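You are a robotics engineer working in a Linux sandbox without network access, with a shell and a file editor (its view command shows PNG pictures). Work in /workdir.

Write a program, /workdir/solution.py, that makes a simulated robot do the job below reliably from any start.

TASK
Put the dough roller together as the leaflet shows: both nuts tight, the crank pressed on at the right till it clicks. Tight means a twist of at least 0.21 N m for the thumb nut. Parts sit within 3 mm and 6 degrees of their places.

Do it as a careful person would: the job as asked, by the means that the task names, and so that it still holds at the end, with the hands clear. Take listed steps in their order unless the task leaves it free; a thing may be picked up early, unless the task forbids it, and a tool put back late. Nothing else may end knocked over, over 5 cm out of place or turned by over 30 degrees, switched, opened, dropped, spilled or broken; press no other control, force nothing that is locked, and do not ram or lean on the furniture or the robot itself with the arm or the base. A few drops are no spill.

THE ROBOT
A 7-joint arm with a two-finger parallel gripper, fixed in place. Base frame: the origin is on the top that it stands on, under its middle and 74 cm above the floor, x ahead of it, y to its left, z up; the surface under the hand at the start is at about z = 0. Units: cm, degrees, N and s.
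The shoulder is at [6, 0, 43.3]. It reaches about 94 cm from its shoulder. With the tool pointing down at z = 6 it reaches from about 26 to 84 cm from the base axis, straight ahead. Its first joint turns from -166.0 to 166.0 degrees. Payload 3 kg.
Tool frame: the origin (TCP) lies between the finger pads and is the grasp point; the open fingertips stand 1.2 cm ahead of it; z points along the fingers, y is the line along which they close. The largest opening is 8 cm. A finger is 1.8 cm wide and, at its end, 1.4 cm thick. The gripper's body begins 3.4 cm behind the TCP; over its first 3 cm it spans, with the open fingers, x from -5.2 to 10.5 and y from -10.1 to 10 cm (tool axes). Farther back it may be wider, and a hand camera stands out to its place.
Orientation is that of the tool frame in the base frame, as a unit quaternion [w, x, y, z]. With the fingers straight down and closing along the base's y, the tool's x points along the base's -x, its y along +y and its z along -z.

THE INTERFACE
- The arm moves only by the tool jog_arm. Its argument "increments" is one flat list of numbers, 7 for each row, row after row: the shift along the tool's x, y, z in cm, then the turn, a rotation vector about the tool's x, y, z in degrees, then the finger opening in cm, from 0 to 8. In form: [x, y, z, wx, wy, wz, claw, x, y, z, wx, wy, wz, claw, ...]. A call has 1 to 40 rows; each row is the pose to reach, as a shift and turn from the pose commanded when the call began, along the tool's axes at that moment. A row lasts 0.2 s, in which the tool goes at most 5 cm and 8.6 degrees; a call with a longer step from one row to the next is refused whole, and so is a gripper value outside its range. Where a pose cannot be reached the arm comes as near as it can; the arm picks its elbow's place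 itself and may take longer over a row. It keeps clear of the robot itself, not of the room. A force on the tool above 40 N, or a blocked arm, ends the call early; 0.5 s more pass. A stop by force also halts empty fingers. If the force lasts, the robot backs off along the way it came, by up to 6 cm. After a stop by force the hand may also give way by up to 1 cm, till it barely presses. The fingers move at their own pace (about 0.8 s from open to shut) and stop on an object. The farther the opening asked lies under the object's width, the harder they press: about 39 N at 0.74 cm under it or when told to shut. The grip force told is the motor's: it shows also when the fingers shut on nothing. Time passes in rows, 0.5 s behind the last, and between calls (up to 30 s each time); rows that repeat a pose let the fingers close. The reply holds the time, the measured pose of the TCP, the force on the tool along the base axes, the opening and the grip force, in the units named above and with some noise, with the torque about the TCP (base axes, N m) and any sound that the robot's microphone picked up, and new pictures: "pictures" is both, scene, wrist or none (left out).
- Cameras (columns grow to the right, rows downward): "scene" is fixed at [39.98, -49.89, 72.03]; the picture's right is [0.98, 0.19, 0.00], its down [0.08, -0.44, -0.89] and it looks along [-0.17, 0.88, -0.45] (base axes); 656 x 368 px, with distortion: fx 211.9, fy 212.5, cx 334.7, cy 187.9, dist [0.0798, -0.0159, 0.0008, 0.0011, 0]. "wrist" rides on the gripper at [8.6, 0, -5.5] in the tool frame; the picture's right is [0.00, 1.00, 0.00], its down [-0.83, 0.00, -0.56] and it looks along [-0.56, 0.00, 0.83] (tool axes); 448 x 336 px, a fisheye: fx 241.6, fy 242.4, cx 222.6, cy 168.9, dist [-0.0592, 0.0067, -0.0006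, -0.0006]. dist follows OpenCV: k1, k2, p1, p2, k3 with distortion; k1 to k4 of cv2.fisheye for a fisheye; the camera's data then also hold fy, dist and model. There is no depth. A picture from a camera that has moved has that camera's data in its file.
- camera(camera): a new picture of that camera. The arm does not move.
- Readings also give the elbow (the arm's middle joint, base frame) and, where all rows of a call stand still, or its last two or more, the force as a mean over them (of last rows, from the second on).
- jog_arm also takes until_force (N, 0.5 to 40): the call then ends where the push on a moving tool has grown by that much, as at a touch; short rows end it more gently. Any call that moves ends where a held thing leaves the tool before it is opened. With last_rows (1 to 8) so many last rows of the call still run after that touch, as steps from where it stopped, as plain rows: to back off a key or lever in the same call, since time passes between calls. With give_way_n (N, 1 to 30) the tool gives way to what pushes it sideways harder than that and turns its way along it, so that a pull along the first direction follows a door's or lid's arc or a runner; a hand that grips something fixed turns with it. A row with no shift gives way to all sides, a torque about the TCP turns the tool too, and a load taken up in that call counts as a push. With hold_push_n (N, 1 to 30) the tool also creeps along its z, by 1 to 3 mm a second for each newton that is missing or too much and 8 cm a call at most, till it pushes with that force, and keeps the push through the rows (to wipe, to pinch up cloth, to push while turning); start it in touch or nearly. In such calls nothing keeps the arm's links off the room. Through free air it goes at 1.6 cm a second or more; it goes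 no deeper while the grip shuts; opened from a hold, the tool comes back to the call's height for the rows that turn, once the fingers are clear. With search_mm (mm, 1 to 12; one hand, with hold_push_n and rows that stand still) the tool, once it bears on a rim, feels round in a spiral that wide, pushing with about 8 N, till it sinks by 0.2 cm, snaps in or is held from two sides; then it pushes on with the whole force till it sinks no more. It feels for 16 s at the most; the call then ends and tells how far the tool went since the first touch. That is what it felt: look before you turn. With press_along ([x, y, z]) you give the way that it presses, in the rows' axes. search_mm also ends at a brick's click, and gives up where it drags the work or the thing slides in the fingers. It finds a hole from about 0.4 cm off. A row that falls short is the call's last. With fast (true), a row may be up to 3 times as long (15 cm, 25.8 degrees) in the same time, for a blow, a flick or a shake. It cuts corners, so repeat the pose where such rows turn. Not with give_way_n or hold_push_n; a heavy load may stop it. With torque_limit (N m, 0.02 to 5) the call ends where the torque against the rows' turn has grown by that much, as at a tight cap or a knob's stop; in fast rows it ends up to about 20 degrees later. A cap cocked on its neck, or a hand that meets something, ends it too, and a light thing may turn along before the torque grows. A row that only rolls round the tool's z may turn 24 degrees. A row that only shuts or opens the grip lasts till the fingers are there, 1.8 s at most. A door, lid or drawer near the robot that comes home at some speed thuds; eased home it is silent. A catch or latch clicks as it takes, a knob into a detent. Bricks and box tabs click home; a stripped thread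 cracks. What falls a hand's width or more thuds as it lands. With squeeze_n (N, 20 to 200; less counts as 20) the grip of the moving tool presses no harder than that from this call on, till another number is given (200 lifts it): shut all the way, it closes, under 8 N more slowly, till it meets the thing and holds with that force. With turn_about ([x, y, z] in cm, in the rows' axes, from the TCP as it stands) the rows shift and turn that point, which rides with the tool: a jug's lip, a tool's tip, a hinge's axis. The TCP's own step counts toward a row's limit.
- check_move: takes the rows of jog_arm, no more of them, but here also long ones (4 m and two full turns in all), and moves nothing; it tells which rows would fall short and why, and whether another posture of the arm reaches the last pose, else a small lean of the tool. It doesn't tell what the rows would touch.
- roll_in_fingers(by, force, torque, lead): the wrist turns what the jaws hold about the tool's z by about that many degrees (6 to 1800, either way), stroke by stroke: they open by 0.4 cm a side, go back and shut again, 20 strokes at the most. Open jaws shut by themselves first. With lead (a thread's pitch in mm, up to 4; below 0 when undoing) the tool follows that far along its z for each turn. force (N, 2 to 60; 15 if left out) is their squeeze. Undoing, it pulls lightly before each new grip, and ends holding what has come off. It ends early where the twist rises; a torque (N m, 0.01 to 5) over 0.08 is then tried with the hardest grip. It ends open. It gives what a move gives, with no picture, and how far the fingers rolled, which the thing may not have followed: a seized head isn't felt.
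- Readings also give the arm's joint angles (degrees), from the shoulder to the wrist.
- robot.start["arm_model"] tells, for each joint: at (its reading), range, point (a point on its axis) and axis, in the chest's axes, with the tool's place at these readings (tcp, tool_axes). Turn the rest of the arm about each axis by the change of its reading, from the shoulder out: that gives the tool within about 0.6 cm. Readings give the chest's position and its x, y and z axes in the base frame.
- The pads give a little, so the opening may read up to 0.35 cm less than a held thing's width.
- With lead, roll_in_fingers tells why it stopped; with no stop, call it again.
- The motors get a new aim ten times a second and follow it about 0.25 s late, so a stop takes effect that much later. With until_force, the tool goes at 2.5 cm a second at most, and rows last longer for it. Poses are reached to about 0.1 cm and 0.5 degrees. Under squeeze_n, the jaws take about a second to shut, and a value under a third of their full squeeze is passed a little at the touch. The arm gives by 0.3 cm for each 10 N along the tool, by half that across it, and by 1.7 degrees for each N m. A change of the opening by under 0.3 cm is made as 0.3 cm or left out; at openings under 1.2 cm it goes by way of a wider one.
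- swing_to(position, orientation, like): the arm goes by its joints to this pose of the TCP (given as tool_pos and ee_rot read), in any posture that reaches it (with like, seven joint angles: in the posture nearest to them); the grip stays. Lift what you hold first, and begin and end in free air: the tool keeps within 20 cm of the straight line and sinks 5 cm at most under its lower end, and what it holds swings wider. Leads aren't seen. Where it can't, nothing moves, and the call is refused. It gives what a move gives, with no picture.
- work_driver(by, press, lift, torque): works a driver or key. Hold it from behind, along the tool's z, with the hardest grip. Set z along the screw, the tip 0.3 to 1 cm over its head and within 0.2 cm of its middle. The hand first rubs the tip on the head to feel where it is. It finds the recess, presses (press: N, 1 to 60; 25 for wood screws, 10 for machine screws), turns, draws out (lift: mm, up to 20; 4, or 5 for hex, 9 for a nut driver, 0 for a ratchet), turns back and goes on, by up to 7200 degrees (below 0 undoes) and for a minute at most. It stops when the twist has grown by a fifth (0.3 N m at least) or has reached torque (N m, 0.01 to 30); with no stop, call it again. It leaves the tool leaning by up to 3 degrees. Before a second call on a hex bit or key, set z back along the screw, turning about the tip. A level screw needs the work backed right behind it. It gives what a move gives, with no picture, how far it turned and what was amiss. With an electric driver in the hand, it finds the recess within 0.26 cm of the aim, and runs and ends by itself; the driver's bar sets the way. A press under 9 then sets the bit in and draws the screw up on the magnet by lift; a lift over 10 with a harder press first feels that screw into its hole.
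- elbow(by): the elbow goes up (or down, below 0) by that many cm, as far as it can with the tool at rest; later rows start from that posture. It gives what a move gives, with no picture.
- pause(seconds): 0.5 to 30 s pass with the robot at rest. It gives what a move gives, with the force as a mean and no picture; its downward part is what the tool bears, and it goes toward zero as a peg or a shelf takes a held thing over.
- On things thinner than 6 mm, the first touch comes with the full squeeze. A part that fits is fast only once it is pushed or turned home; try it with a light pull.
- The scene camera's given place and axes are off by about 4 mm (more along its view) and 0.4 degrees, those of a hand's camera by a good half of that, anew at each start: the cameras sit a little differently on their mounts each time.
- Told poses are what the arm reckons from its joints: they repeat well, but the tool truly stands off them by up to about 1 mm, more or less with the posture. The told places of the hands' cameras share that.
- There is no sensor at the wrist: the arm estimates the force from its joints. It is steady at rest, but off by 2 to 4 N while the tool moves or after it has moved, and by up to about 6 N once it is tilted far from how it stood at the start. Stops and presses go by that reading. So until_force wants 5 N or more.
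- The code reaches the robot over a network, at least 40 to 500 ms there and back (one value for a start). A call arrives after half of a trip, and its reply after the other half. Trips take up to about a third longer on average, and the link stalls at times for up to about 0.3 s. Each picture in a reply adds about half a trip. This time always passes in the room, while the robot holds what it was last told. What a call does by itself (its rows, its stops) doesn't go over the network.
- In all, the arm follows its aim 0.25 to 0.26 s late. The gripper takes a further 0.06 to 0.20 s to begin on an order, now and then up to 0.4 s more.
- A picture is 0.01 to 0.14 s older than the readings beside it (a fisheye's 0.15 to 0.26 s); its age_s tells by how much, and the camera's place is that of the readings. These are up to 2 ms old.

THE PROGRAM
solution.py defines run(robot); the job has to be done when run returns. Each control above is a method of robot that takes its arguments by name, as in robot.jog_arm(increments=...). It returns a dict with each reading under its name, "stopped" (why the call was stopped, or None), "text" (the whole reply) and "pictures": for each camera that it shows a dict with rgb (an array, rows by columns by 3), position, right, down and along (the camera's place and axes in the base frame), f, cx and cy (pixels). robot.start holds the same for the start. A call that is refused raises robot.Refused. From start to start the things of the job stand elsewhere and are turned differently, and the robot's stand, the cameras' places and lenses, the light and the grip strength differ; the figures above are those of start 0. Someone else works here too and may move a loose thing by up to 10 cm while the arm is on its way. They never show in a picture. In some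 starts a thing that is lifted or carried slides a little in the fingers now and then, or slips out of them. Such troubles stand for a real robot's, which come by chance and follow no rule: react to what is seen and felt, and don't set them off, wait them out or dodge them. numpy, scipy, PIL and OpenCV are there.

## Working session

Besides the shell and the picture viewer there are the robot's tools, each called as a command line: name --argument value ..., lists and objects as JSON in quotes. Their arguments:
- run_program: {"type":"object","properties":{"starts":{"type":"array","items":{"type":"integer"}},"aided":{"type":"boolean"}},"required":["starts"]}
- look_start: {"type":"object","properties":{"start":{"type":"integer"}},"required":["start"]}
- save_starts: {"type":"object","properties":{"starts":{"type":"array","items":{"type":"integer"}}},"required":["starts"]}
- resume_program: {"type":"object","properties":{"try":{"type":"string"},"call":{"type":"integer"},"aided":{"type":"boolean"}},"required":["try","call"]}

Start 0 reads:
time: 0.0
tool_pos: [47.72, 9.05, 38.75]
ee_rot: [0.001, 0.001, 1.0, 0.0]
force: [0.0, 0.0, 0.0]
torque: [0.0, 0.0, 0.0]
grip_width: 8.0
finger_force: 0.0
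joint angles: [10.7, -17.8, 1.5, 144.7, 0.6, 53.0, 11.8]
elbow: [4.2, -0.1, 75.9]
chest position: [0.0, -0.01, 43.3]
chest axes: [[1.0, 0.0, 0.0], [0.0, 1.0, 0.0], [0.0, 0.0, 1.0]]
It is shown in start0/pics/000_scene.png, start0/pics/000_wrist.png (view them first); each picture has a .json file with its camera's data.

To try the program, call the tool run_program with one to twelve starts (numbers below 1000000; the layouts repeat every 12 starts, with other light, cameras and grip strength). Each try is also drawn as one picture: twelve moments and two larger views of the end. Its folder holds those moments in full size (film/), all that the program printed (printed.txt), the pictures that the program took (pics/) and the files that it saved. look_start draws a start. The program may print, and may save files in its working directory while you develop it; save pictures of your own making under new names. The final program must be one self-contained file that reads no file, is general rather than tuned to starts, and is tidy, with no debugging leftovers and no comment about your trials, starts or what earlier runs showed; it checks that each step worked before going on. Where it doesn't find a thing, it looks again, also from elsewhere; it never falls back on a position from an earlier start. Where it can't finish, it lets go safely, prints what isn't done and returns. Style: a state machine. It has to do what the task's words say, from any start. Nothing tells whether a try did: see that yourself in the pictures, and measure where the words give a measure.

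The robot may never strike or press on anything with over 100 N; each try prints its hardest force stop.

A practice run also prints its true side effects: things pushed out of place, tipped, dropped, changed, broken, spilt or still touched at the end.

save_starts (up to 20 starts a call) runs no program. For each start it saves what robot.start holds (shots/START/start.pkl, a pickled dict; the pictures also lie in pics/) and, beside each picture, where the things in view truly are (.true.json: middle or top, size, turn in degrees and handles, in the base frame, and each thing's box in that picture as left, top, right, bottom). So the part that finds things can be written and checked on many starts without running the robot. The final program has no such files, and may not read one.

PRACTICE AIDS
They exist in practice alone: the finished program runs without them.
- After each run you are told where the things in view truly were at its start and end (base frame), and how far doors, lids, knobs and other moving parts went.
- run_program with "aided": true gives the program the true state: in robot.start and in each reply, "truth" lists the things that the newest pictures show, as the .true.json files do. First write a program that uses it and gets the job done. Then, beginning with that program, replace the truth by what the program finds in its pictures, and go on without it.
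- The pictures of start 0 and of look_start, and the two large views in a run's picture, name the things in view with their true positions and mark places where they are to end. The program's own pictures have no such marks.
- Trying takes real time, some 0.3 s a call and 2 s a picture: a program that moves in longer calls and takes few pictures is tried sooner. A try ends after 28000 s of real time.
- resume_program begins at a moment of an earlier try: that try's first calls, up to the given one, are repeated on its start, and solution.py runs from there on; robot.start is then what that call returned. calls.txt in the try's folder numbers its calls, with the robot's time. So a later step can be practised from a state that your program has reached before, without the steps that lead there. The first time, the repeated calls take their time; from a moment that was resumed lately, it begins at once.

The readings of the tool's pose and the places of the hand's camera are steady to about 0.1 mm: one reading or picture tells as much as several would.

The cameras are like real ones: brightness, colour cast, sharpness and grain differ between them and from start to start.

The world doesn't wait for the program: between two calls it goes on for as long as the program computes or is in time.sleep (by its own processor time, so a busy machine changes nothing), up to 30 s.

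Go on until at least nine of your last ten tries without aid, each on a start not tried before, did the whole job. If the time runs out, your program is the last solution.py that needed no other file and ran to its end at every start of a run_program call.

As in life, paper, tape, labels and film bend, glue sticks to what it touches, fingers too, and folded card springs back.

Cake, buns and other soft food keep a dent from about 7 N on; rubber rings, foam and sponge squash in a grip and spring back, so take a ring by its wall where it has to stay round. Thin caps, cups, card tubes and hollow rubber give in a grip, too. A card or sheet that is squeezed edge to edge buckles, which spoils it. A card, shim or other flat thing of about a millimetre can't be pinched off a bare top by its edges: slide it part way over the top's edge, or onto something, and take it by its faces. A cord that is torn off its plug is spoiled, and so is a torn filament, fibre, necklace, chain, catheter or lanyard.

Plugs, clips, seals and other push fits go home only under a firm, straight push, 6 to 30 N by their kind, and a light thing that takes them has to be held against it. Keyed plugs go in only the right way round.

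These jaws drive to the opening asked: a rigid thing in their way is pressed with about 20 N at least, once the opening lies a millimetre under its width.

```bash
cd /workdir; ls -laR . | head -50; cat start0/pics/*.json; nproc; free -g; python3 -c "import cv2, scipy, numpy; print(cv2.__version__, scipy.__version__, numpy.__version__)"; pip list 2>/dev/null
```

```text
.:
total 16
drwxr-xr-x  4 agent agent 4096 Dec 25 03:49 .
drwxr-xr-x 22 root  root  4096 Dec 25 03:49 ..
drwxr-xr-x  2 agent agent 4096 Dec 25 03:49 pics
drwxr-xr-x  3 agent agent 4096 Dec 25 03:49 start0

./pics:
total 8
drwxr-xr-x 2 agent agent 4096 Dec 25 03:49 .
drwxr-xr-x 4 agent agent 4096 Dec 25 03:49 ..

./start0:
total 12
drwxr-xr-x 3 agent agent 4096 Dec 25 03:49 .
drwxr-xr-x 4 agent agent 4096 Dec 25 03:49 ..
drwxr-xr-x 2 agent agent 4096 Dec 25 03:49 pics

./start0/pics:
total 572
drwxr-xr-x 2 agent agent   4096 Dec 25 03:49 .
drwxr-xr-x 3 agent agent   4096 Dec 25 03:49 ..
-rw-r--r-- 1 agent agent    272 Jan  1  1970 000_scene.json
-rw-r--r-- 1 agent agent 304930 Jan  1  1970 000_scene.png
-rw-r--r-- 1 agent agent    269 Jan  1  1970 000_wrist.json
-rw-r--r-- 1 agent agent 259007 Jan  1  1970 000_wrist.png
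{"position": [39.98, -49.89, 72.03], "right": [0.9825, 0.1861, 0.0], "down": [0.0832, -0.4393, -0.8945], "along": [-0.1665, 0.8788, -0.4471], "f": 211.9, "cx": 334.7, "cy": 187.9, "fy": 212.5, "dist": [0.0798, -0.0159, 0.0008, 0.0011, 0], "model": "radial", "age_s": 0.05}{"position": [39.04, 8.95, 44.16], "right": [0.0004, 1.0, 0.0003], "down": [0.8253, -0.0005, 0.5648], "along": [0.5648, 0.0001, -0.8253], "f": 241.6, "cx": 222.6, "cy": 168.9, "fy": 242.4, "dist": [-0.0592, 0.0067, -0.0006, -0.0006], "model": "fisheye", "age_s": 0.225}2
               total        used        free      shared  buff/cache   available
Mem:               3           0           3           0           0           3
Swap:              0           0           0
4.12.0 1.16.1 2.3.5
```

View /workdir/start0/pics/000_scene.png

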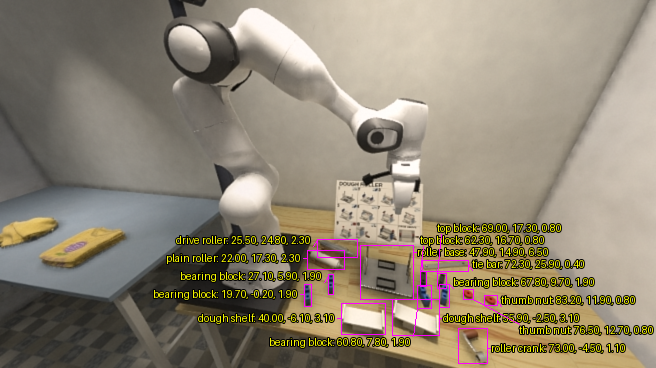

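View /workdir/start0/pics/000_wrist.png

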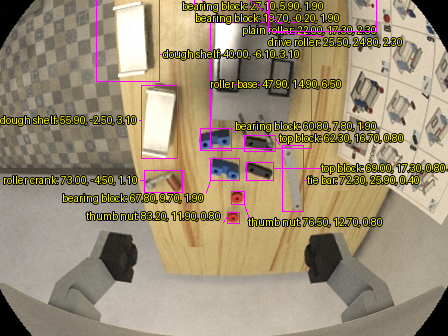

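save_starts --starts '[0,1,2,3,4,5,6,7,8,9,10,11]'

```text
shots/0: start.pkl, pics/000_scene.true.json, pics/000_wrist.true.json
shots/1: start.pkl, pics/000_scene.true.json, pics/000_wrist.true.json
shots/2: start.pkl, pics/000_scene.true.json, pics/000_wrist.true.json
shots/3: start.pkl, pics/000_scene.true.json, pics/000_wrist.true.json
shots/4: start.pkl, pics/000_scene.true.json, pics/000_wrist.true.json
shots/5: start.pkl, pics/000_scene.true.json, pics/000_wrist.true.json
shots/6: start.pkl, pics/000_scene.true.json, pics/000_wrist.true.json
shots/7: start.pkl, pics/000_scene.true.json, pics/000_wrist.true.json
shots/8: start.pkl, pics/000_scene.true.json, pics/000_wrist.true.json
shots/9: start.pkl, pics/000_scene.true.json, pics/000_wrist.true.json
shots/10: start.pkl, pics/000_scene.true.json, pics/000_wrist.true.json
shots/11: start.pkl, pics/000_scene.true.json, pics/000_wrist.true.json
```

look_start --start 1

```text
time: 0.0
tool_pos: [36.59, -26.19, 41.14]
ee_rot: [0.0, 0.0, 1.0, 0.0]
force: [0.0, 0.0, 0.0]
torque: [0.0, 0.0, 0.0]
grip_width: 8.0
finger_force: 0.1
joint angles: [-14.1, -26.6, -25.2, 146.3, -12.9, 58.7, -30.2]
elbow: [-2.11, -1.6, 74.91]
chest position: [0.0, 0.02, 43.34]
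chest axes: [[1.0, 0.0004, 0.0], [-0.0004, 1.0, 0.0], [0.0, 0.0, 1.0]]
pictures: runs/002_start1/pics/000_scene.png, runs/002_start1/pics/000_wrist.png
```

```bash
cd /workdir; ls -R shots/0 runs; cat shots/0/pics/000_scene.true.json; echo; cat shots/0/pics/000_wrist.true.json; python3 -c "
import pickle
d=pickle.load(open('shots/0/start.pkl','rb'))
for k,v in d.items():
    if k=='pictures':
        for c,p in v.items(): print(c,{a:(b if a!='rgb' else b.shape) for a,b in p.items()})
    else: print(k,v)
"
```

```text
runs:
002_start1

runs/002_start1:
pics

runs/002_start1/pics:
000_scene.json
000_scene.png
000_wrist.json
000_wrist.png

shots/0:
pics
start.pkl

shots/0/pics:
000_scene.json
000_scene.png
000_scene.true.json
000_wrist.json
000_wrist.png
000_wrist.true.json
{"time_s": 0.0, "things": [{"name": "roller base", "centre": [47.9, 14.9, 6.5], "size": [19.0, 15.0, 13.0], "yaw": -3.0, "tilt": 0, "foot_top_z": [0.0, 13.0], "box": [360, 245, 413, 299]}, {"name": "bearing block", "centre": [27.1, 5.9, 1.9], "size": [1.8, 5.8, 3.7], "yaw": 10.0, "tilt": 0, "foot_top_z": [0.0, 3.7], "box": [328, 274, 333, 294]}, {"name": "bearing block", "centre": [19.7, -0.2, 1.9], "size": [1.8, 5.8, 3.7], "yaw": 22.0, "tilt": 0, "foot_top_z": [0.0, 3.7], "box": [304, 284, 311, 306]}, {"name": "bearing block", "centre": [60.8, 7.8, 1.9], "size": [1.8, 5.8, 3.7], "yaw": 12.0, "tilt": 0, "foot_top_z": [0.0, 3.7], "box": [417, 285, 431, 308]}, {"name": "bearing block", "centre": [67.8, 9.7, 1.9], "size": [1.8, 5.8, 3.7], "yaw": -18.0, "tilt": 0, "foot_top_z": [0.0, 3.7], "box": [439, 284, 449, 307]}, {"name": "plain roller", "centre": [22.0, 17.3, 2.3], "size": [3.5, 3.5, 18.4], "yaw": 72.0, "tilt": 90, "foot_top_z": [0.5, 4.2], "box": [307, 250, 344, 269]}, {"name": "drive roller", "centre":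 [25.5, 24.8, 2.3], "size": [3.5, 3.5, 20.5], "yaw": -108.0, "tilt": 90, "foot_top_z": [0.5, 4.2], "box": [317, 239, 357, 257]}, {"name": "dough shelf", "centre": [40.0, -6.1, 3.1], "size": [12.8, 5.0, 6.1], "yaw": 0.0, "tilt": 0, "foot_top_z": [0.0, 6.1], "box": [341, 303, 385, 334]}, {"name": "top block", "centre": [62.3, 16.7, 0.8], "size": [1.8, 5.8, 1.6], "yaw": -10.0, "tilt": 0, "foot_top_z": [0.0, 1.6], "box": [420, 271, 426, 286]}, {"name": "dough shelf", "centre": [55.9, -2.5, 3.1], "size": [12.8, 5.0, 6.1], "yaw": -13.0, "tilt": 0, "foot_top_z": [0.0, 6.1], "box": [392, 299, 439, 335]}, {"name": "top block", "centre": [69.0, 17.3, 0.8], "size": [1.8, 5.8, 1.6], "yaw": -22.0, "tilt": 0, "foot_top_z": [0.0, 1.6], "box": [437, 273, 446, 288]}, {"name": "tie bar", "centre": [72.3, 25.9, 0.4], "size": [19.0, 2.2, 0.8], "yaw": 18.0, "tilt": 0, "foot_top_z": [0.0, 0.8], "box": [422, 260, 468, 271]}, {"name": "thumb nut", "centre": [83.2, 11.9, 0.8], "size": [3.0, 3.0, 1.6], "yaw": -1.0, "tilt": 0, "foot_top_z": [0.0, 1.6], "box": [484, 295, 497, 305]}, {"name": "thumb nut", "centre": [76.5, 12.7, 0.8], "size": [3.0, 3.0, 1.6], "yaw": 16.0, "tilt": 0, "foot_top_z": [0.0, 1.6], "box": [463, 289, 473, 299]}, {"name": "roller crank", "centre": [73.0, -4.5, 1.1], "size": [7.7, 2.2, 5.0], "yaw": 115.0, "tilt": 90, "foot_top_z": [0.0, 2.2], "box": [458, 328, 487, 363]}]}
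{"time_s": 0.0, "things": [{"name": "roller base", "centre": [47.9, 14.9, 6.5], "size": [19.0, 15.0, 13.0], "yaw": -3.0, "tilt": 0, "foot_top_z": [0.0, 13.0], "box": [210, 22, 311, 148]}, {"name": "bearing block", "centre": [27.1, 5.9, 1.9], "size": [1.8, 5.8, 3.7], "yaw": 10.0, "tilt": 0, "foot_top_z": [0.0, 3.7], "box": [182, -44, 222, -24]}, {"name": "bearing block", "centre": [19.7, -0.2, 1.9], "size": [1.8, 5.8, 3.7], "yaw": 22.0, "tilt": 0, "foot_top_z": [0.0, 3.7], "box": [144, -77, 191, -48]}, {"name": "bearing block", "centre": [60.8, 7.8, 1.9], "size": [1.8, 5.8, 3.7], "yaw": 12.0, "tilt": 0, "foot_top_z": [0.0, 3.7], "box": [200, 128, 231, 150]}, {"name": "bearing block", "centre": [67.8, 9.7, 1.9], "size": [1.8, 5.8, 3.7], "yaw": -18.0, "tilt": 0, "foot_top_z": [0.0, 3.7], "box": [210, 158, 239, 180]}, {"name": "plain roller", "centre": [22.0, 17.3, 2.3], "size": [3.5, 3.5, 18.4], "yaw": 72.0, "tilt": 90, "foot_top_z": [0.5, 4.2], "box": [242, -87, 320, -6]}, {"name": "drive roller", "centre": [25.5, 24.8, 2.3], "size": [3.5, 3.5, 20.5], "yaw": -108.0, "tilt": 90, "foot_top_z": [0.5, 4.2], "box": [268, -81, 376, 31]}, {"name": "dough shelf", "centre": [40.0, -6.1, 3.1], "size": [12.8, 5.0, 6.1], "yaw": 0.0, "tilt": 0, "foot_top_z": [0.0, 6.1], "box": [96, -2, 159, 81]}, {"name": "top block", "centre": [62.3, 16.7, 0.8], "size": [1.8, 5.8, 1.6], "yaw": -10.0, "tilt": 0, "foot_top_z": [0.0, 1.6], "box": [244, 135, 275, 151]}, {"name": "dough shelf", "centre": [55.9, -2.5, 3.1], "size": [12.8, 5.0, 6.1], "yaw": -13.0, "tilt": 0, "foot_top_z": [0.0, 6.1], "box": [141, 85, 177, 158]}, {"name": "top block", "centre": [69.0, 17.3, 0.8], "size": [1.8, 5.8, 1.6], "yaw": -22.0, "tilt": 0, "foot_top_z": [0.0, 1.6], "box": [246, 162, 273, 180]}, {"name": "tie bar", "centre":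 [72.3, 25.9, 0.4], "size": [19.0, 2.2, 0.8], "yaw": 18.0, "tilt": 0, "foot_top_z": [0.0, 0.8], "box": [282, 145, 303, 211]}, {"name": "thumb nut", "centre": [83.2, 11.9, 0.8], "size": [3.0, 3.0, 1.6], "yaw": -1.0, "tilt": 0, "foot_top_z": [0.0, 1.6], "box": [227, 212, 239, 223]}, {"name": "thumb nut", "centre": [76.5, 12.7, 0.8], "size": [3.0, 3.0, 1.6], "yaw": 16.0, "tilt": 0, "foot_top_z": [0.0, 1.6], "box": [231, 191, 244, 204]}, {"name": "roller crank", "centre": [73.0, -4.5, 1.1], "size": [7.7, 2.2, 5.0], "yaw": 115.0, "tilt": 90, "foot_top_z": [0.0, 2.2], "box": [144, 170, 182, 192]}]}stopped None
text time: 0.0
tool_pos: [47.72, 9.05, 38.75]
ee_rot: [0.001, 0.001, 1.0, 0.0]
force: [0.0, 0.0, 0.0]
torque: [0.0, 0.0, 0.0]
grip_width: 8.0
finger_force: 0.0
joint angles: [10.7, -17.8, 1.5, 144.7, 0.6, 53.0, 11.8]
elbow: [4.2, -0.1, 75.9]
chest position: [0.0, -0.01, 43.3]
chest axes: [[1.0, 0.0, 0.0], [0.0, 1.0, 0.0], [0.0, 0.0, 1.0]]
time 0.0
tool_pos [47.72, 9.05, 38.75]
ee_rot [0.001, 0.001, 1.0, 0.0]
force [0.0, 0.0, 0.0]
torque [0.0, 0.0, 0.0]
grip_width 8.0
finger_force 0.0
joint angles [10.7, -17.8, 1.5, 144.7, 0.6, 53.0, 11.8]
elbow [4.2, -0.1, 75.9]
chest position [0.0, -0.01, 43.3]
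chest axes [[1.0, 0.0, 0.0], [0.0, 1.0, 0.0], [0.0, 0.0, 1.0]]
scene {'position': array([ 39.98, -49.89,  72.03]), 'right': array([0.9825, 0.1861, 0.    ]), 'down': array([ 0.0832, -0.4393, -0.8945]), 'along': array([-0.1665,  0.8788, -0.4471]), 'f': 211.9, 'cx': 334.7, 'cy': 187.9, 'fy': 212.5, 'dist': array([ 0.0798, -0.0159,  0.0008,  0.0011,  0.    ]), 'model': 'radial', 'age_s': 0.05, 'rgb': (368, 656, 3)}
wrist {'position': array([39.04,  8.95, 44.16]), 'right': array([4.e-04, 1.e+00, 3.e-04]), 'down': array([ 8.253e-01, -5.000e-04,  5.648e-01]), 'along': array([ 5.648e-01,  1.000e-04, -8.253e-01]), 'f': 241.6, 'cx': 222.6, 'cy': 168.9, 'fy': 242.4, 'dist': array([-0.0592,  0.0067, -0.0006, -0.0006]), 'model': 'fisheye', 'age_s': 0.225, 'rgb': (336, 448, 3)}
arm_model {'at': [10.68, -17.83, 1.51, 144.74, 0.59, 53.02, 11.82], 'range': [[-164.0, 164.0], [-99.0, 99.0], [-164.0, 164.0], [6.0, 174.0], [-164.0, 164.0], [-33.0, 179.0], [-209.0, 119.0]], 'point': [[6.0, 0.0, 0.0], [6.0, 0.0, 0.0], [-3.51, -1.79, 30.09], [4.17, -0.12, 32.61], [39.06, 7.23, 16.15], [39.06, 7.23, 16.15], [47.69, 9.03, 5.46]], 'axis': [[0.0, 0.0, 1.0], [-0.1854, 0.9827, 0.0], [-0.3009, -0.0568, 0.952], [-0.21, 0.9777, -0.0081], [0.7827, 0.1632, -0.6006], [-0.2039, 0.979, 0.0002], [0.0012, 0.0004, -1.0]], 'slides': [False, False, False, False, False, False, False], 'tcp': [47.7, 9.04, -4.54], 'tool_axes': [[-1.0, 0.0009, -0.0012], [0.0009, 1.0, 0.0004], [0.0012, 0.0004, -1.0]]}
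```

View /workdir/runs/002_start1/pics/000_scene.png

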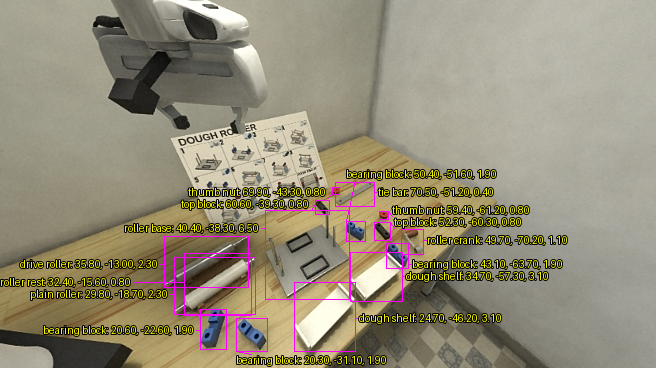

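View /workdir/runs/002_start1/pics/000_wrist.png

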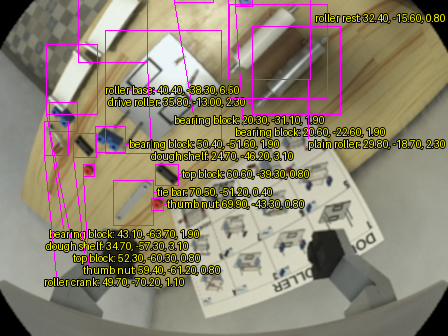

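```bash
cd /workdir; mkdir -p tmp; cat > tmp/ov.py <<'E'
import pickle,json,numpy as np,cv2
ims=[];ws=[]
for s in range(12):
    d=pickle.load(open(f'shots/{s}/start.pkl','rb'))
    p=d['pictures']
    print('START',s,d['tool_pos'],d['ee_rot'],'scene',p['scene']['position'],p['scene']['along'],p['scene']['f'],p['scene']['rgb'].shape,'wrist',p['wrist']['f'],p['wrist']['rgb'].shape,p['wrist']['model'],p['wrist']['position']-np.array(d['tool_pos']),p['wrist']['along'], d['chest position'])
    T={}
    for c in ('scene','wrist'):
        for t in json.load(open(f'shots/{s}/pics/000_{c}.true.json'))['things']:
            T[(t['name'],tuple(t['centre']))]=t
    b=[t for t in T.values() if t['name']=='roller base'][0]
    a=np.radians(b['yaw']);R=np.array([[np.cos(a),np.sin(a)],[-np.sin(a),np.cos(a)]])
    for k in sorted(T):
        t=T[k]
        print('   ',t['name'],t['centre'],t['size'],t['yaw'],t['tilt'],' rel',np.round(R@(np.array(t['centre'][:2])-b['centre'][:2]),1),(t['yaw']-b['yaw']+180)%360-180, 'r',round(np.hypot(*t['centre'][:2]),1))
    ims.append(p['scene']['rgb']);ws.append(p['wrist']['rgb'])
cv2.imwrite('tmp/sc.png',np.vstack([np.hstack(ims[i*3:i*3+3]) for i in range(4)])[...,::-1])
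cv2.imwrite('tmp/wr.png',np.vstack([np.hstack(ws[i*4:i*4+4]) for i in range(3)])[...,::-1])
E
python3 tmp/ov.py
```

```text
START 0 [47.72, 9.05, 38.75] [0.001, 0.001, 1.0, 0.0] scene [ 39.98 -49.89  72.03] [-0.1665  0.8788 -0.4471] 211.9 (368, 656, 3) wrist 241.6 (336, 448, 3) fisheye [-8.68 -0.1   5.41] [ 5.648e-01  1.000e-04 -8.253e-01] [0.0, -0.01, 43.3]
    bearing block [19.7, -0.2, 1.9] [1.8, 5.8, 3.7] 22.0 0  rel [-27.4 -16.6] 25.0 r 19.7
    bearing block [27.1, 5.9, 1.9] [1.8, 5.8, 3.7] 10.0 0  rel [-20.3 -10.1] 13.0 r 27.7
    bearing block [60.8, 7.8, 1.9] [1.8, 5.8, 3.7] 12.0 0  rel [13.3 -6.4] 15.0 r 61.3
    bearing block [67.8, 9.7, 1.9] [1.8, 5.8, 3.7] -18.0 0  rel [20.1 -4.2] -15.0 r 68.5
    dough shelf [40.0, -6.1, 3.1] [12.8, 5.0, 6.1] 0.0 0  rel [ -6.8 -21.4] 3.0 r 40.5
    dough shelf [55.9, -2.5, 3.1] [12.8, 5.0, 6.1] -13.0 0  rel [  8.9 -17. ] -10.0 r 56.0
    drive roller [25.5, 24.8, 2.3] [3.5, 3.5, 20.5] -108.0 90  rel [-22.9   8.7] -105.0 r 35.6
    plain roller [22.0, 17.3, 2.3] [3.5, 3.5, 18.4] 72.0 90  rel [-26.   1.] 75.0 r 28.0
    roller base [47.9, 14.9, 6.5] [19.0, 15.0, 13.0] -3.0 0  rel [0. 0.] 0.0 r 50.2
    roller crank [73.0, -4.5, 1.1] [7.7, 2.2, 5.0] 115.0 90  rel [ 26.1 -18.1] 118.0 r 73.1
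    thumb nut [76.5, 12.7, 0.8] [3.0, 3.0, 1.6] 16.0 0  rel [28.7 -0.7] 19.0 r 77.5
    thumb nut [83.2, 11.9, 0.8] [3.0, 3.0, 1.6] -1.0 0  rel [35.4 -1.1] 2.0 r 84.0
    tie bar [72.3, 25.9, 0.4] [19.0, 2.2, 0.8] 18.0 0  rel [23.8 12.3] 21.0 r 76.8
    top block [62.3, 16.7, 0.8] [1.8, 5.8, 1.6] -10.0 0  rel [14.3  2.6] -7.0 r 64.5
    top block [69.0, 17.3, 0.8] [1.8, 5.8, 1.6] -22.0 0  rel [20.9  3.5] -19.0 r 71.1
START 1 [36.59, -26.19, 41.14] [0.0, 0.0, 1.0, 0.0] scene [  5.09 -49.99  56.01] [ 0.7702  0.0896 -0.6315] 216.6 (368, 656, 3) wrist 241.6 (336, 448, 3) fisheye [-8.5  -0.09  5.45] [ 0.5627  0.0011 -0.8268] [0.0, 0.02, 43.34]
    bearing block [20.3, -31.1, 1.9] [1.8, 5.8, 3.7] -24.0 0  rel [-18.6 -10.4] 25.0 r 37.1
    bearing block [20.6, -22.6, 1.9] [1.8, 5.8, 3.7] -79.0 0  rel [-24.8  -4.6] -30.0 r 30.6
    bearing block [43.1, -63.7, 1.9] [1.8, 5.8, 3.7] -52.0 0  rel [ 20.9 -14.6] -3.0 r 76.9
    bearing block [50.4, -51.6, 1.9] [1.8, 5.8, 3.7] -34.0 0  rel [16.6 -1.2] 15.0 r 72.1
    dough shelf [24.7, -46.2, 3.1] [12.8, 5.0, 6.1] -40.0 0  rel [ -4.3 -17. ] 9.0 r 52.4
    dough shelf [34.7, -57.3, 3.1] [12.8, 5.0, 6.1] -47.0 0  rel [ 10.6 -16.8] 2.0 r 67.0
    drive roller [35.8, -13.0, 2.3] [3.5, 3.5, 20.5] -130.0 90  rel [-22.1  13.1] -81.0 r 38.1
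    plain roller [29.8, -18.7, 2.3] [3.5, 3.5, 18.4] 50.0 90  rel [-21.7   4.9] 99.0 r 35.2
    roller base [40.4, -38.3, 6.5] [19.0, 15.0, 13.0] -49.0 0  rel [0. 0.] 0.0 r 55.7
    roller crank [49.7, -70.2, 1.1] [7.7, 2.2, 5.0] 29.0 90  rel [ 30.2 -13.9] 78.0 r 86.0
    roller rest [32.4, -15.6, 0.8] [12.0, 14.0, 1.6] -40.0 0  rel [-22.4   8.9] 9.0 r 36.0
    thumb nut [59.4, -61.2, 0.8] [3.0, 3.0, 1.6] -74.0 0  rel [29.7 -0.7] -25.0 r 85.3
    thumb nut [69.9, -43.3, 0.8] [3.0, 3.0, 1.6] -41.0 0  rel [23.1 19. ] 8.0 r 82.2
    tie bar [70.5, -51.2, 0.4] [19.0, 2.2, 0.8] -43.0 0  rel [29.5 14.3] 6.0 r 87.1
    top block [52.3, -60.3, 0.8] [1.8, 5.8, 1.6] -54.0 0  rel [24.4 -5.5] -5.0 r 79.8
    top block [60.6, -39.3, 0.8] [1.8, 5.8, 1.6] -49.0 0  rel [14.  14.6] 0.0 r 72.2
START 2 [12.65, -45.17, 40.89] [0.0, -0.003, 1.0, -0.003] scene [ 22.   -64.94  71.98] [ 0.0016  0.4559 -0.89  ] 255.9 (368, 656, 3) wrist 241.6 (336, 448, 3) fisheye [-8.54 -0.1   5.44] [ 0.5623 -0.0014 -0.8269] [0.0, -0.0, 43.28]
    bearing block [20.0, -21.4, 1.9] [1.8, 5.8, 3.7] -74.0 0  rel [-21.  -13.7] -9.0 r 29.3
    bearing block [27.8, -27.3, 1.9] [1.8, 5.8, 3.7] -32.0 0  rel [-12.3  -9.2] 33.0 r 39.0
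    bearing block [48.1, -53.5, 1.9] [1.8, 5.8, 3.7] -17.0 0  rel [20.  -1.8] 48.0 r 71.9
    bearing block [55.4, -57.8, 1.9] [1.8, 5.8, 3.7] -48.0 0  rel [27.  3.] 17.0 r 80.1
    dough shelf [18.8, -41.7, 3.1] [12.8, 5.0, 6.1] -50.0 0  rel [ -3.1 -23.4] 15.0 r 45.7
    dough shelf [38.2, -55.8, 3.1] [12.8, 5.0, 6.1] -59.0 0  rel [ 17.9 -11.8] 6.0 r 67.6
    drive roller [32.3, -7.7, 2.3] [3.5, 3.5, 20.5] -149.0 90  rel [-28.2   3.2] -84.0 r 33.2
    plain roller [24.7, -11.1, 2.3] [3.5, 3.5, 18.4] 31.0 90  rel [-28.3  -5.1] 96.0 r 27.1
    roller base [41.3, -34.6, 6.5] [19.0, 15.0, 13.0] -65.0 0  rel [0. 0.] 0.0 r 53.9
    roller crank [46.3, -66.6, 1.1] [7.7, 2.2, 5.0] 45.0 90  rel [31.1 -9. ] 110.0 r 81.1
    thumb nut [62.8, -61.3, 0.8] [3.0, 3.0, 1.6] -37.0 0  rel [33.3  8.2] 28.0 r 87.8
    thumb nut [63.7, -53.8, 0.8] [3.0, 3.0, 1.6] -71.0 0  rel [26.9 12.2] -6.0 r 83.4
    tie bar [71.4, -49.9, 0.4] [19.0, 2.2, 0.8] -49.0 0  rel [26.6 20.8] 16.0 r 87.1
    top block [56.2, -48.6, 0.8] [1.8, 5.8, 1.6] -60.0 0  rel [19.   7.6] 5.0 r 74.3
    top block [59.4, -41.2, 0.8] [1.8, 5.8, 1.6] -76.0 0  rel [13.6 13.6] -11.0 r 72.3
START 3 [28.78, -39.07, 30.65] [0.0, 0.0, 1.0, 0.0] scene [  5.08 -64.96  56.  ] [ 0.6632  0.3083 -0.682 ] 273.8 (368, 656, 3) wrist 241.6 (336, 448, 3) fisheye [-8.64  0.09  5.47] [ 5.622e-01 -8.000e-04 -8.270e-01] [0.0, -0.02, 43.3]
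    bearing block [16.0, -27.5, 1.9] [1.8, 5.8, 3.7] -16.0 0  rel [-25.6  -3.2] 6.0 r 31.8
    bearing block [23.7, -28.2, 1.9] [1.8, 5.8, 3.7] -35.0 0  rel [-18.2  -1. ] -13.0 r 36.8
    bearing block [48.8, -49.5, 1.9] [1.8, 5.8, 3.7] -31.0 0  rel [ 13.1 -11.3] -9.0 r 69.5
    bearing block [49.4, -56.2, 1.9] [1.8, 5.8, 3.7] -40.0 0  rel [ 16.2 -17.3] -18.0 r 74.8
    dough shelf [20.8, -43.2, 3.1] [12.8, 5.0, 6.1] -49.0 0  rel [-15.2 -16. ] -27.0 r 47.9
    dough shelf [37.5, -57.9, 3.1] [12.8, 5.0, 6.1] -34.0 0  rel [  5.8 -23.3] -12.0 r 69.0
    drive roller [28.5, -8.8, 2.3] [3.5, 3.5, 20.5] -142.0 90  rel [-21.   18.8] -120.0 r 29.8
    plain roller [21.5, -13.0, 2.3] [3.5, 3.5, 18.4] 38.0 90  rel [-25.9  12.3] 60.0 r 25.1
    roller base [40.9, -34.1, 6.5] [19.0, 15.0, 13.0] -22.0 0  rel [0. 0.] 0.0 r 53.3
    roller crank [54.2, -65.9, 1.1] [7.7, 2.2, 5.0] 52.0 90  rel [ 24.2 -24.5] 74.0 r 85.3
    roller rest [24.7, -10.5, 0.8] [12.0, 14.0, 1.6] -52.0 0  rel [-23.9  15.8] -30.0 r 26.8
    thumb nut [62.6, -60.7, 0.8] [3.0, 3.0, 1.6] -79.0 0  rel [ 30.1 -16.5] -57.0 r 87.2
    thumb nut [65.4, -51.6, 0.8] [3.0, 3.0, 1.6] -60.0 0  rel [29.3 -7. ] -38.0 r 83.3
    tie bar [73.9, -46.3, 0.4] [19.0, 2.2, 0.8] -44.0 0  rel [35.2  1.1] -22.0 r 87.2
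    top block [56.8, -50.6, 0.8] [1.8, 5.8, 1.6] -42.0 0  rel [20.9 -9.3] -20.0 r 76.1
    top block [58.4, -40.2, 0.8] [1.8, 5.8, 1.6] -65.0 0  rel [18.5  0.9] -43.0 r 70.9
START 4 [39.94, -11.93, 39.76] [-0.001, 0.0, 1.0, 0.001] scene [ 22.07 -64.94  56.01] [ 0.5751  0.4884 -0.6563] 217.1 (368, 656, 3) wrist 241.6 (336, 448, 3) fisheye [-8.66  0.04  5.47] [ 0.5611  0.001  -0.8278] [0.01, 0.01, 43.3]
    bearing block [17.1, -32.1, 1.9] [1.8, 5.8, 3.7] -33.0 0  rel [-16.  -20.2] 27.0 r 36.4
    bearing block [30.3, -27.2, 1.9] [1.8, 5.8, 3.7] -63.0 0  rel [-13.7  -6.3] -3.0 r 40.7
    bearing block [44.3, -57.5, 1.9] [1.8, 5.8, 3.7] -26.0 0  rel [19.6 -9.3] 34.0 r 72.6
    bearing block [49.0, -50.5, 1.9] [1.8, 5.8, 3.7] -62.0 0  rel [15.8 -1.8] -2.0 r 70.4
    dough shelf [22.9, -44.5, 3.1] [12.8, 5.0, 6.1] -45.0 0  rel [ -2.4 -21.4] 15.0 r 50.0
    dough shelf [34.8, -53.2, 3.1] [12.8, 5.0, 6.1] -47.0 0  rel [ 11.1 -15.4] 13.0 r 63.6
    drive roller [32.0, -5.1, 2.3] [3.5, 3.5, 20.5] -128.0 90  rel [-32.    6.2] -68.0 r 32.4
    plain roller [26.2, -11.0, 2.3] [3.5, 3.5, 18.4] 52.0 90  rel [-29.8  -1.8] 112.0 r 28.4
    roller base [42.6, -35.9, 6.5] [19.0, 15.0, 13.0] -60.0 0  rel [0. 0.] 0.0 r 55.7
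    roller crank [48.3, -67.4, 1.1] [7.7, 2.2, 5.0] 48.0 90  rel [ 30.1 -10.8] 108.0 r 82.9
    roller leaflet [61.4, -10.0, 13.3] [42.0, 19.3, 26.5] -43.0 0  rel [-13.   29.2] 17.0 r 62.2
    thumb nut [57.3, -64.6, 0.8] [3.0, 3.0, 1.6] -39.0 0  rel [32.2 -1.6] 21.0 r 86.4
    thumb nut [66.9, -47.8, 0.8] [3.0, 3.0, 1.6] -41.0 0  rel [22.5 15.1] 19.0 r 82.2
    tie bar [63.6, -35.4, 0.4] [19.0, 2.2, 0.8] -43.0 0  rel [10.1 18.4] 17.0 r 72.8
    top block [59.4, -45.4, 0.8] [1.8, 5.8, 1.6] -74.0 0  rel [16.6  9.8] -14.0 r 74.8
    top block [61.9, -56.4, 0.8] [1.8, 5.8, 1.6] -49.0 0  rel [27.4  6.5] 11.0 r 83.7
START 5 [43.24, -10.13, 39.53] [0.0, 0.0, 1.0, 0.0] scene [ 22.04 -64.93  72.  ] [ 0.3145  0.6236 -0.7157] 304.4 (368, 656, 3) wrist 241.6 (336, 448, 3) fisheye [-8.47  0.11  5.47] [ 0.5622  0.0021 -0.827 ] [-0.0, 0.03, 43.3]
    bearing block [29.8, -6.9, 1.9] [1.8, 5.8, 3.7] 28.0 0  rel [-25.2   1.5] 0.0 r 30.6
    bearing block [36.2, -4.3, 1.9] [1.8, 5.8, 3.7] -22.0 0  rel [-18.4   0.8] -50.0 r 36.5
    bearing block [70.9, -1.9, 1.9] [1.8, 5.8, 3.7] -14.0 0  rel [ 13.4 -13.4] -42.0 r 70.9
    bearing block [77.9, -0.2, 1.9] [1.8, 5.8, 3.7] 14.0 0  rel [ 20.4 -15.1] -14.0 r 77.9
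    dough shelf [42.3, -14.1, 3.1] [12.8, 5.0, 6.1] -6.0 0  rel [-17.6 -10.7] -34.0 r 44.6
    dough shelf [65.6, -16.1, 3.1] [12.8, 5.0, 6.1] 2.0 0  rel [  2.1 -23.4] -26.0 r 67.5
    drive roller [26.5, 14.1, 2.3] [3.5, 3.5, 20.5] -100.0 90  rel [-18.3  21.6] -128.0 r 30.0
    plain roller [24.1, 6.2, 2.3] [3.5, 3.5, 18.4] 80.0 90  rel [-24.1  15.8] 52.0 r 24.9
    roller base [52.8, 3.6, 6.5] [19.0, 15.0, 13.0] 28.0 0  rel [0. 0.] 0.0 r 52.9
    roller crank [85.4, -13.4, 1.1] [7.7, 2.2, 5.0] 102.0 90  rel [ 20.8 -30.3] 74.0 r 86.4
    thumb nut [84.3, -4.9, 0.8] [3.0, 3.0, 1.6] 3.0 0  rel [ 23.8 -22.3] -25.0 r 84.4
    thumb nut [90.1, 0.8, 0.8] [3.0, 3.0, 1.6] -6.0 0  rel [ 31.6 -20. ] -34.0 r 90.1
    tie bar [77.5, 13.9, 0.4] [19.0, 2.2, 0.8] 3.0 0  rel [26.6 -2.5] -25.0 r 78.7
    top block [73.3, 6.9, 0.8] [1.8, 5.8, 1.6] 8.0 0  rel [19.6 -6.7] -20.0 r 73.6
    top block [78.4, 7.7, 0.8] [1.8, 5.8, 1.6] 13.0 0  rel [24.5 -8.4] -15.0 r 78.8
START 6 [16.98, -43.16, 34.97] [0.0, 0.0, 1.0, 0.0] scene [ 39.97 -64.99  71.97] [-0.2829  0.0766 -0.9561] 222.7 (368, 656, 3) wrist 241.6 (336, 448, 3) fisheye [-8.47 -0.09  5.44] [ 0.5614  0.0015 -0.8275] [-0.01, 0.01, 43.3]
    bearing block [16.7, -20.4, 1.9] [1.8, 5.8, 3.7] -48.0 0  rel [-26.5  -8.6] -4.0 r 26.4
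    bearing block [24.9, -26.9, 1.9] [1.8, 5.8, 3.7] -42.0 0  rel [-16.   -7.6] 2.0 r 36.7
    bearing block [43.5, -50.0, 1.9] [1.8, 5.8, 3.7] -37.0 0  rel [ 13.4 -11.3] 7.0 r 66.3
    bearing block [52.7, -53.2, 1.9] [1.8, 5.8, 3.7] -65.0 0  rel [22.2 -7.2] -21.0 r 74.9
    dough shelf [20.2, -37.2, 3.1] [12.8, 5.0, 6.1] -27.0 0  rel [-12.3 -18.2] 17.0 r 42.3
    dough shelf [31.0, -48.7, 3.1] [12.8, 5.0, 6.1] -50.0 0  rel [  3.5 -19. ] -6.0 r 57.7
    drive roller [32.7, -7.6, 2.3] [3.5, 3.5, 20.5] -147.0 90  rel [-23.8  11.7] -103.0 r 33.6
    plain roller [25.3, -11.2, 2.3] [3.5, 3.5, 18.4] 33.0 90  rel [-26.7   4. ] 77.0 r 27.7
    roller base [41.7, -32.6, 6.5] [19.0, 15.0, 13.0] -44.0 0  rel [0. 0.] 0.0 r 52.9
    roller crank [43.7, -60.2, 1.1] [7.7, 2.2, 5.0] 84.0 90  rel [ 20.6 -18.5] 128.0 r 74.4
    thumb nut [51.8, -66.4, 0.8] [3.0, 3.0, 1.6] -42.0 0  rel [ 30.7 -17.3] 2.0 r 84.2
    thumb nut [54.9, -62.1, 0.8] [3.0, 3.0, 1.6] -32.0 0  rel [ 30.  -12.1] 12.0 r 82.9
    tie bar [65.3, -45.9, 0.4] [19.0, 2.2, 0.8] -45.0 0  rel [26.2  6.8] -1.0 r 79.8
    top block [49.3, -44.8, 0.8] [1.8, 5.8, 1.6] -63.0 0  rel [13.9 -3.5] -19.0 r 66.6
    top block [59.0, -53.7, 0.8] [1.8, 5.8, 1.6] -56.0 0  rel [27.1 -3.2] -12.0 r 79.8
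START 7 [16.2, -43.36, 39.27] [0.0, 0.0, 1.0, 0.0] scene [ 39.98 -64.93  55.99] [-0.2007  0.5914 -0.781 ] 190.6 (368, 656, 3) wrist 241.6 (336, 448, 3) fisheye [-8.46 -0.01  5.46] [ 5.613e-01 -4.000e-04 -8.276e-01] [0.01, 0.03, 43.31]
    bearing block [21.4, -22.5, 1.9] [1.8, 5.8, 3.7] -24.0 0  rel [-22.2  -5.5] 20.0 r 31.1
    bearing block [25.8, -27.8, 1.9] [1.8, 5.8, 3.7] -26.0 0  rel [-15.4  -6.2] 18.0 r 37.9
    bearing block [48.5, -55.5, 1.9] [1.8, 5.8, 3.7] -22.0 0  rel [ 20.2 -10.4] 22.0 r 73.7
    bearing block [50.2, -45.4, 1.9] [1.8, 5.8, 3.7] -53.0 0  rel [14.4 -1.9] -9.0 r 67.7
    dough shelf [19.5, -37.1, 3.1] [12.8, 5.0, 6.1] -52.0 0  rel [-13.5 -17.3] -8.0 r 41.9
    dough shelf [35.8, -48.6, 3.1] [12.8, 5.0, 6.1] -34.0 0  rel [  6.3 -14.3] 10.0 r 60.4
    drive roller [29.0, -5.7, 2.3] [3.5, 3.5, 20.5] -119.0 90  rel [-28.4  11.9] -75.0 r 29.6
    plain roller [24.2, -12.4, 2.3] [3.5, 3.5, 18.4] 61.0 90  rel [-27.2   3.7] 105.0 r 27.2
    roller base [41.2, -34.0, 6.5] [19.0, 15.0, 13.0] -44.0 0  rel [0. 0.] 0.0 r 53.4
    roller crank [49.5, -64.7, 1.1] [7.7, 2.2, 5.0] 44.0 90  rel [ 27.3 -16.3] 88.0 r 81.5
    thumb nut [57.8, -61.0, 0.8] [3.0, 3.0, 1.6] -24.0 0  rel [30.7 -7.9] 20.0 r 84.0
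    thumb nut [58.7, -54.0, 0.8] [3.0, 3.0, 1.6] -18.0 0  rel [26.5 -2.2] 26.0 r 79.8
    tie bar [68.9, -46.5, 0.4] [19.0, 2.2, 0.8] -48.0 0  rel [28.6 10.3] -4.0 r 83.1
    top block [53.7, -48.5, 0.8] [1.8, 5.8, 1.6] -49.0 0  rel [19.1 -1.7] -5.0 r 72.4
    top block [56.0, -39.2, 0.8] [1.8, 5.8, 1.6] -55.0 0  rel [14.3  6.5] -11.0 r 68.4
START 8 [46.83, -12.75, 35.09] [0.0, 0.0, 1.0, 0.0] scene [ 40.02 -64.93  71.99] [ 0.1211  0.5062 -0.8539] 240.6 (368, 656, 3) wrist 241.6 (336, 448, 3) fisheye [-8.67 -0.05  5.45] [ 0.5628 -0.0019 -0.8266] [0.0, 0.01, 43.3]
    bearing block [16.3, -26.7, 1.9] [1.8, 5.8, 3.7] -57.0 0  rel [-24.9  -8.9] -16.0 r 31.3
    bearing block [29.3, -24.7, 1.9] [1.8, 5.8, 3.7] -16.0 0  rel [-16.4   1.1] 25.0 r 38.3
    bearing block [45.1, -64.1, 1.9] [1.8, 5.8, 3.7] -47.0 0  rel [ 21.4 -18.2] -6.0 r 78.4
    bearing block [49.2, -53.2, 1.9] [1.8, 5.8, 3.7] -42.0 0  rel [17.4 -7.3] -1.0 r 72.5
    dough shelf [19.9, -42.8, 3.1] [12.8, 5.0, 6.1] -44.0 0  rel [-11.6 -18.7] -3.0 r 47.2
    dough shelf [37.8, -55.0, 3.1] [12.8, 5.0, 6.1] -26.0 0  rel [  9.9 -16.1] 15.0 r 66.7
    drive roller [30.6, -9.3, 2.3] [3.5, 3.5, 20.5] -162.0 90  rel [-25.5  13.6] -121.0 r 32.0
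    plain roller [22.5, -10.9, 2.3] [3.5, 3.5, 18.4] 18.0 90  rel [-30.6   7.1] 59.0 r 25.0
    roller base [40.9, -36.3, 6.5] [19.0, 15.0, 13.0] -41.0 0  rel [0. 0.] 0.0 r 54.7
    roller crank [49.2, -70.3, 1.1] [7.7, 2.2, 5.0] 42.0 90  rel [ 28.6 -20.2] 83.0 r 85.8
    roller leaflet [61.0, -11.0, 13.3] [42.0, 19.3, 26.5] -48.0 0  rel [-1.4 32.3] -7.0 r 62.0
    thumb nut [56.8, -53.1, 0.8] [3.0, 3.0, 1.6] -7.0 0  rel [23.  -2.2] 34.0 r 77.8
    thumb nut [62.3, -62.3, 0.8] [3.0, 3.0, 1.6] -36.0 0  rel [33.2 -5.6] 5.0 r 88.1
    tie bar [72.7, -44.2, 0.4] [19.0, 2.2, 0.8] -42.0 0  rel [29.2 14.9] -1.0 r 85.1
    top block [56.7, -40.9, 0.8] [1.8, 5.8, 1.6] -74.0 0  rel [14.9  6.9] -33.0 r 69.9
    top block [56.9, -31.6, 0.8] [1.8, 5.8, 1.6] -31.0 0  rel [ 9. 14.] 10.0 r 65.1
START 9 [45.18, 17.69, 34.64] [0.0, 0.0, 1.0, 0.0] scene [40.   64.92 55.99] [-7.000e-04 -6.370e-01 -7.709e-01] 191.4 (368, 656, 3) wrist 241.6 (336, 448, 3) fisheye [-8.46 -0.02  5.45] [ 5.621e-01  2.000e-04 -8.271e-01] [0.01, 0.0, 43.3]
    bearing block [21.2, 25.8, 1.9] [1.8, 5.8, 3.7] 70.0 0  rel [-16.8   2.8] -2.0 r 33.4
    bearing block [24.0, 16.4, 1.9] [1.8, 5.8, 3.7] 51.0 0  rel [-24.9  -2.7] -21.0 r 29.1
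    bearing block [44.6, 49.3, 1.9] [1.8, 5.8, 3.7] 44.0 0  rel [ 12.8 -12.1] -28.0 r 66.5
    bearing block [49.8, 54.8, 1.9] [1.8, 5.8, 3.7] 64.0 0  rel [ 19.6 -15.4] -8.0 r 74.0
    dough shelf [34.4, 20.6, 3.1] [12.8, 5.0, 6.1] 48.0 0  rel [-17.7 -11.3] -24.0 r 40.1
    dough shelf [53.0, 40.8, 3.1] [12.8, 5.0, 6.1] 61.0 0  rel [  7.3 -22.8] -11.0 r 66.9
    drive roller [2.4, 33.6, 2.3] [3.5, 3.5, 20.5] -36.0 90  rel [-15.2  23.1] -108.0 r 33.7
    plain roller [8.5, 28.0, 2.3] [3.5, 3.5, 18.4] 144.0 90  rel [-18.6  15.6] 72.0 r 29.3
    roller base [29.1, 40.9, 6.5] [19.0, 15.0, 13.0] 72.0 0  rel [0. 0.] 0.0 r 50.2
    roller crank [63.4, 50.1, 1.1] [7.7, 2.2, 5.0] 113.0 90  rel [ 19.3 -29.8] 41.0 r 80.8
    thumb nut [53.1, 59.3, 0.8] [3.0, 3.0, 1.6] 49.0 0  rel [ 24.9 -17.1] -23.0 r 79.6
    thumb nut [59.4, 64.2, 0.8] [3.0, 3.0, 1.6] 31.0 0  rel [ 31.5 -21.6] -41.0 r 87.5
    tie bar [44.3, 71.9, 0.4] [19.0, 2.2, 0.8] 51.0 0  rel [34.2 -4.9] -21.0 r 84.5
    top block [38.8, 58.8, 0.8] [1.8, 5.8, 1.6] 67.0 0  rel [20.  -3.7] -5.0 r 70.4
    top block [45.7, 62.6, 0.8] [1.8, 5.8, 1.6] 39.0 0  rel [25.8 -9.1] -33.0 r 77.5
START 10 [44.81, -18.46, 31.95] [-0.001, -0.001, 1.0, 0.0] scene [ 22.03 -64.93  56.  ] [ 0.2885  0.5814 -0.7607] 221.0 (368, 656, 3) wrist 241.6 (336, 448, 3) fisheye [-8.54  0.1   5.47] [ 5.604e-01  2.000e-04 -8.283e-01] [0.01, 0.0, 43.3]
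    bearing block [18.1, -21.6, 1.9] [1.8, 5.8, 3.7] -44.0 0  rel [-23.9  -8.3] 1.0 r 28.2
    bearing block [22.4, -30.2, 1.9] [1.8, 5.8, 3.7] -63.0 0  rel [-14.8 -11.4] -18.0 r 37.6
    bearing block [50.8, -53.1, 1.9] [1.8, 5.8, 3.7] -40.0 0  rel [21.5 -7.5] 5.0 r 73.5
    bearing block [54.7, -55.2, 1.9] [1.8, 5.8, 3.7] -55.0 0  rel [25.7 -6.2] -10.0 r 77.7
    dough shelf [20.6, -40.3, 3.1] [12.8, 5.0, 6.1] -36.0 0  rel [ -8.9 -19.8] 9.0 r 45.3
    dough shelf [34.5, -50.3, 3.1] [12.8, 5.0, 6.1] -76.0 0  rel [  8. -17.] -31.0 r 61.0
    drive roller [31.1, -8.8, 2.3] [3.5, 3.5, 20.5] -150.0 90  rel [-23.8   9.9] -105.0 r 32.3
    plain roller [23.5, -12.1, 2.3] [3.5, 3.5, 18.4] 30.0 90  rel [-26.8   2.2] 75.0 r 26.4
    roller base [40.9, -32.6, 6.5] [19.0, 15.0, 13.0] -45.0 0  rel [0. 0.] 0.0 r 52.3
    roller crank [47.1, -63.3, 1.1] [7.7, 2.2, 5.0] 54.0 90  rel [ 26.1 -17.3] 99.0 r 78.9
    roller leaflet [61.6, -13.8, 13.3] [42.0, 19.3, 26.5] -43.0 0  rel [ 1.3 27.9] 2.0 r 63.1
    thumb nut [59.3, -64.4, 0.8] [3.0, 3.0, 1.6] -84.0 0  rel [35.5 -9.5] -39.0 r 87.5
    thumb nut [64.3, -51.2, 0.8] [3.0, 3.0, 1.6] -40.0 0  rel [29.7  3.4] 5.0 r 82.2
    tie bar [69.2, -45.0, 0.4] [19.0, 2.2, 0.8] -57.0 0  rel [28.8 11.2] -12.0 r 82.5
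    top block [51.1, -45.7, 0.8] [1.8, 5.8, 1.6] -43.0 0  rel [16.5 -2.1] 2.0 r 68.6
    top block [56.0, -37.1, 0.8] [1.8, 5.8, 1.6] -42.0 0  rel [13.9  7.5] 3.0 r 67.2
START 11 [39.43, 13.39, 37.03] [0.0, 0.0, 1.0, -0.001] scene [ 22.08 -49.96  72.01] [ 0.6536  0.3652 -0.6629] 245.1 (368, 656, 3) wrist 241.6 (336, 448, 3) fisheye [-8.55 -0.1   5.44] [ 0.5617 -0.0016 -0.8274] [-0.0, -0.01, 43.3]
    bearing block [32.4, -7.4, 1.9] [1.8, 5.8, 3.7] -28.0 0  rel [-20.7  -6.4] -37.0 r 33.2
    bearing block [38.3, -3.7, 1.9] [1.8, 5.8, 3.7] 4.0 0  rel [-14.3  -3.7] -5.0 r 38.5
    bearing block [68.1, -0.1, 1.9] [1.8, 5.8, 3.7] 13.0 0  rel [15.7 -4.8] 4.0 r 68.1
    bearing block [74.7, -0.4, 1.9] [1.8, 5.8, 3.7] 32.0 0  rel [22.2 -6.2] 23.0 r 74.7
    dough shelf [43.7, -13.8, 3.1] [12.8, 5.0, 6.1] -29.0 0  rel [-10.5 -14.5] -38.0 r 45.8
    dough shelf [69.7, -11.5, 3.1] [12.8, 5.0, 6.1] -5.0 0  rel [ 15.5 -16.3] -14.0 r 70.6
    drive roller [29.0, 15.6, 2.3] [3.5, 3.5, 20.5] -87.0 90  rel [-20.4  16.8] -96.0 r 32.9
    plain roller [28.4, 7.3, 2.3] [3.5, 3.5, 18.4] 93.0 90  rel [-22.3   8.7] 84.0 r 29.3
    roller base [51.8, 2.2, 6.5] [19.0, 15.0, 13.0] 9.0 0  rel [0. 0.] 0.0 r 51.8
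    roller crank [85.2, -11.5, 1.1] [7.7, 2.2, 5.0] 97.0 90  rel [ 30.8 -18.8] 88.0 r 86.0
    roller leaflet [49.9, 32.2, 13.3] [42.0, 19.3, 26.5] 2.0 0  rel [ 2.8 29.9] -7.0 r 59.4
    thumb nut [82.4, 8.1, 0.8] [3.0, 3.0, 1.6] 35.0 0  rel [31.1  1. ] 26.0 r 82.8
    thumb nut [88.8, -2.0, 0.8] [3.0, 3.0, 1.6] -25.0 0  rel [35.9 -9.9] -34.0 r 88.8
    tie bar [85.1, 17.7, 0.4] [19.0, 2.2, 0.8] -15.0 0  rel [35.3 10.1] -24.0 r 86.9
    top block [70.8, 8.5, 0.8] [1.8, 5.8, 1.6] -25.0 0  rel [19.8  3.3] -34.0 r 71.3
    top block [81.3, -1.0, 0.8] [1.8, 5.8, 1.6] 33.0 0  rel [28.6 -7.8] 24.0 r 81.3
```

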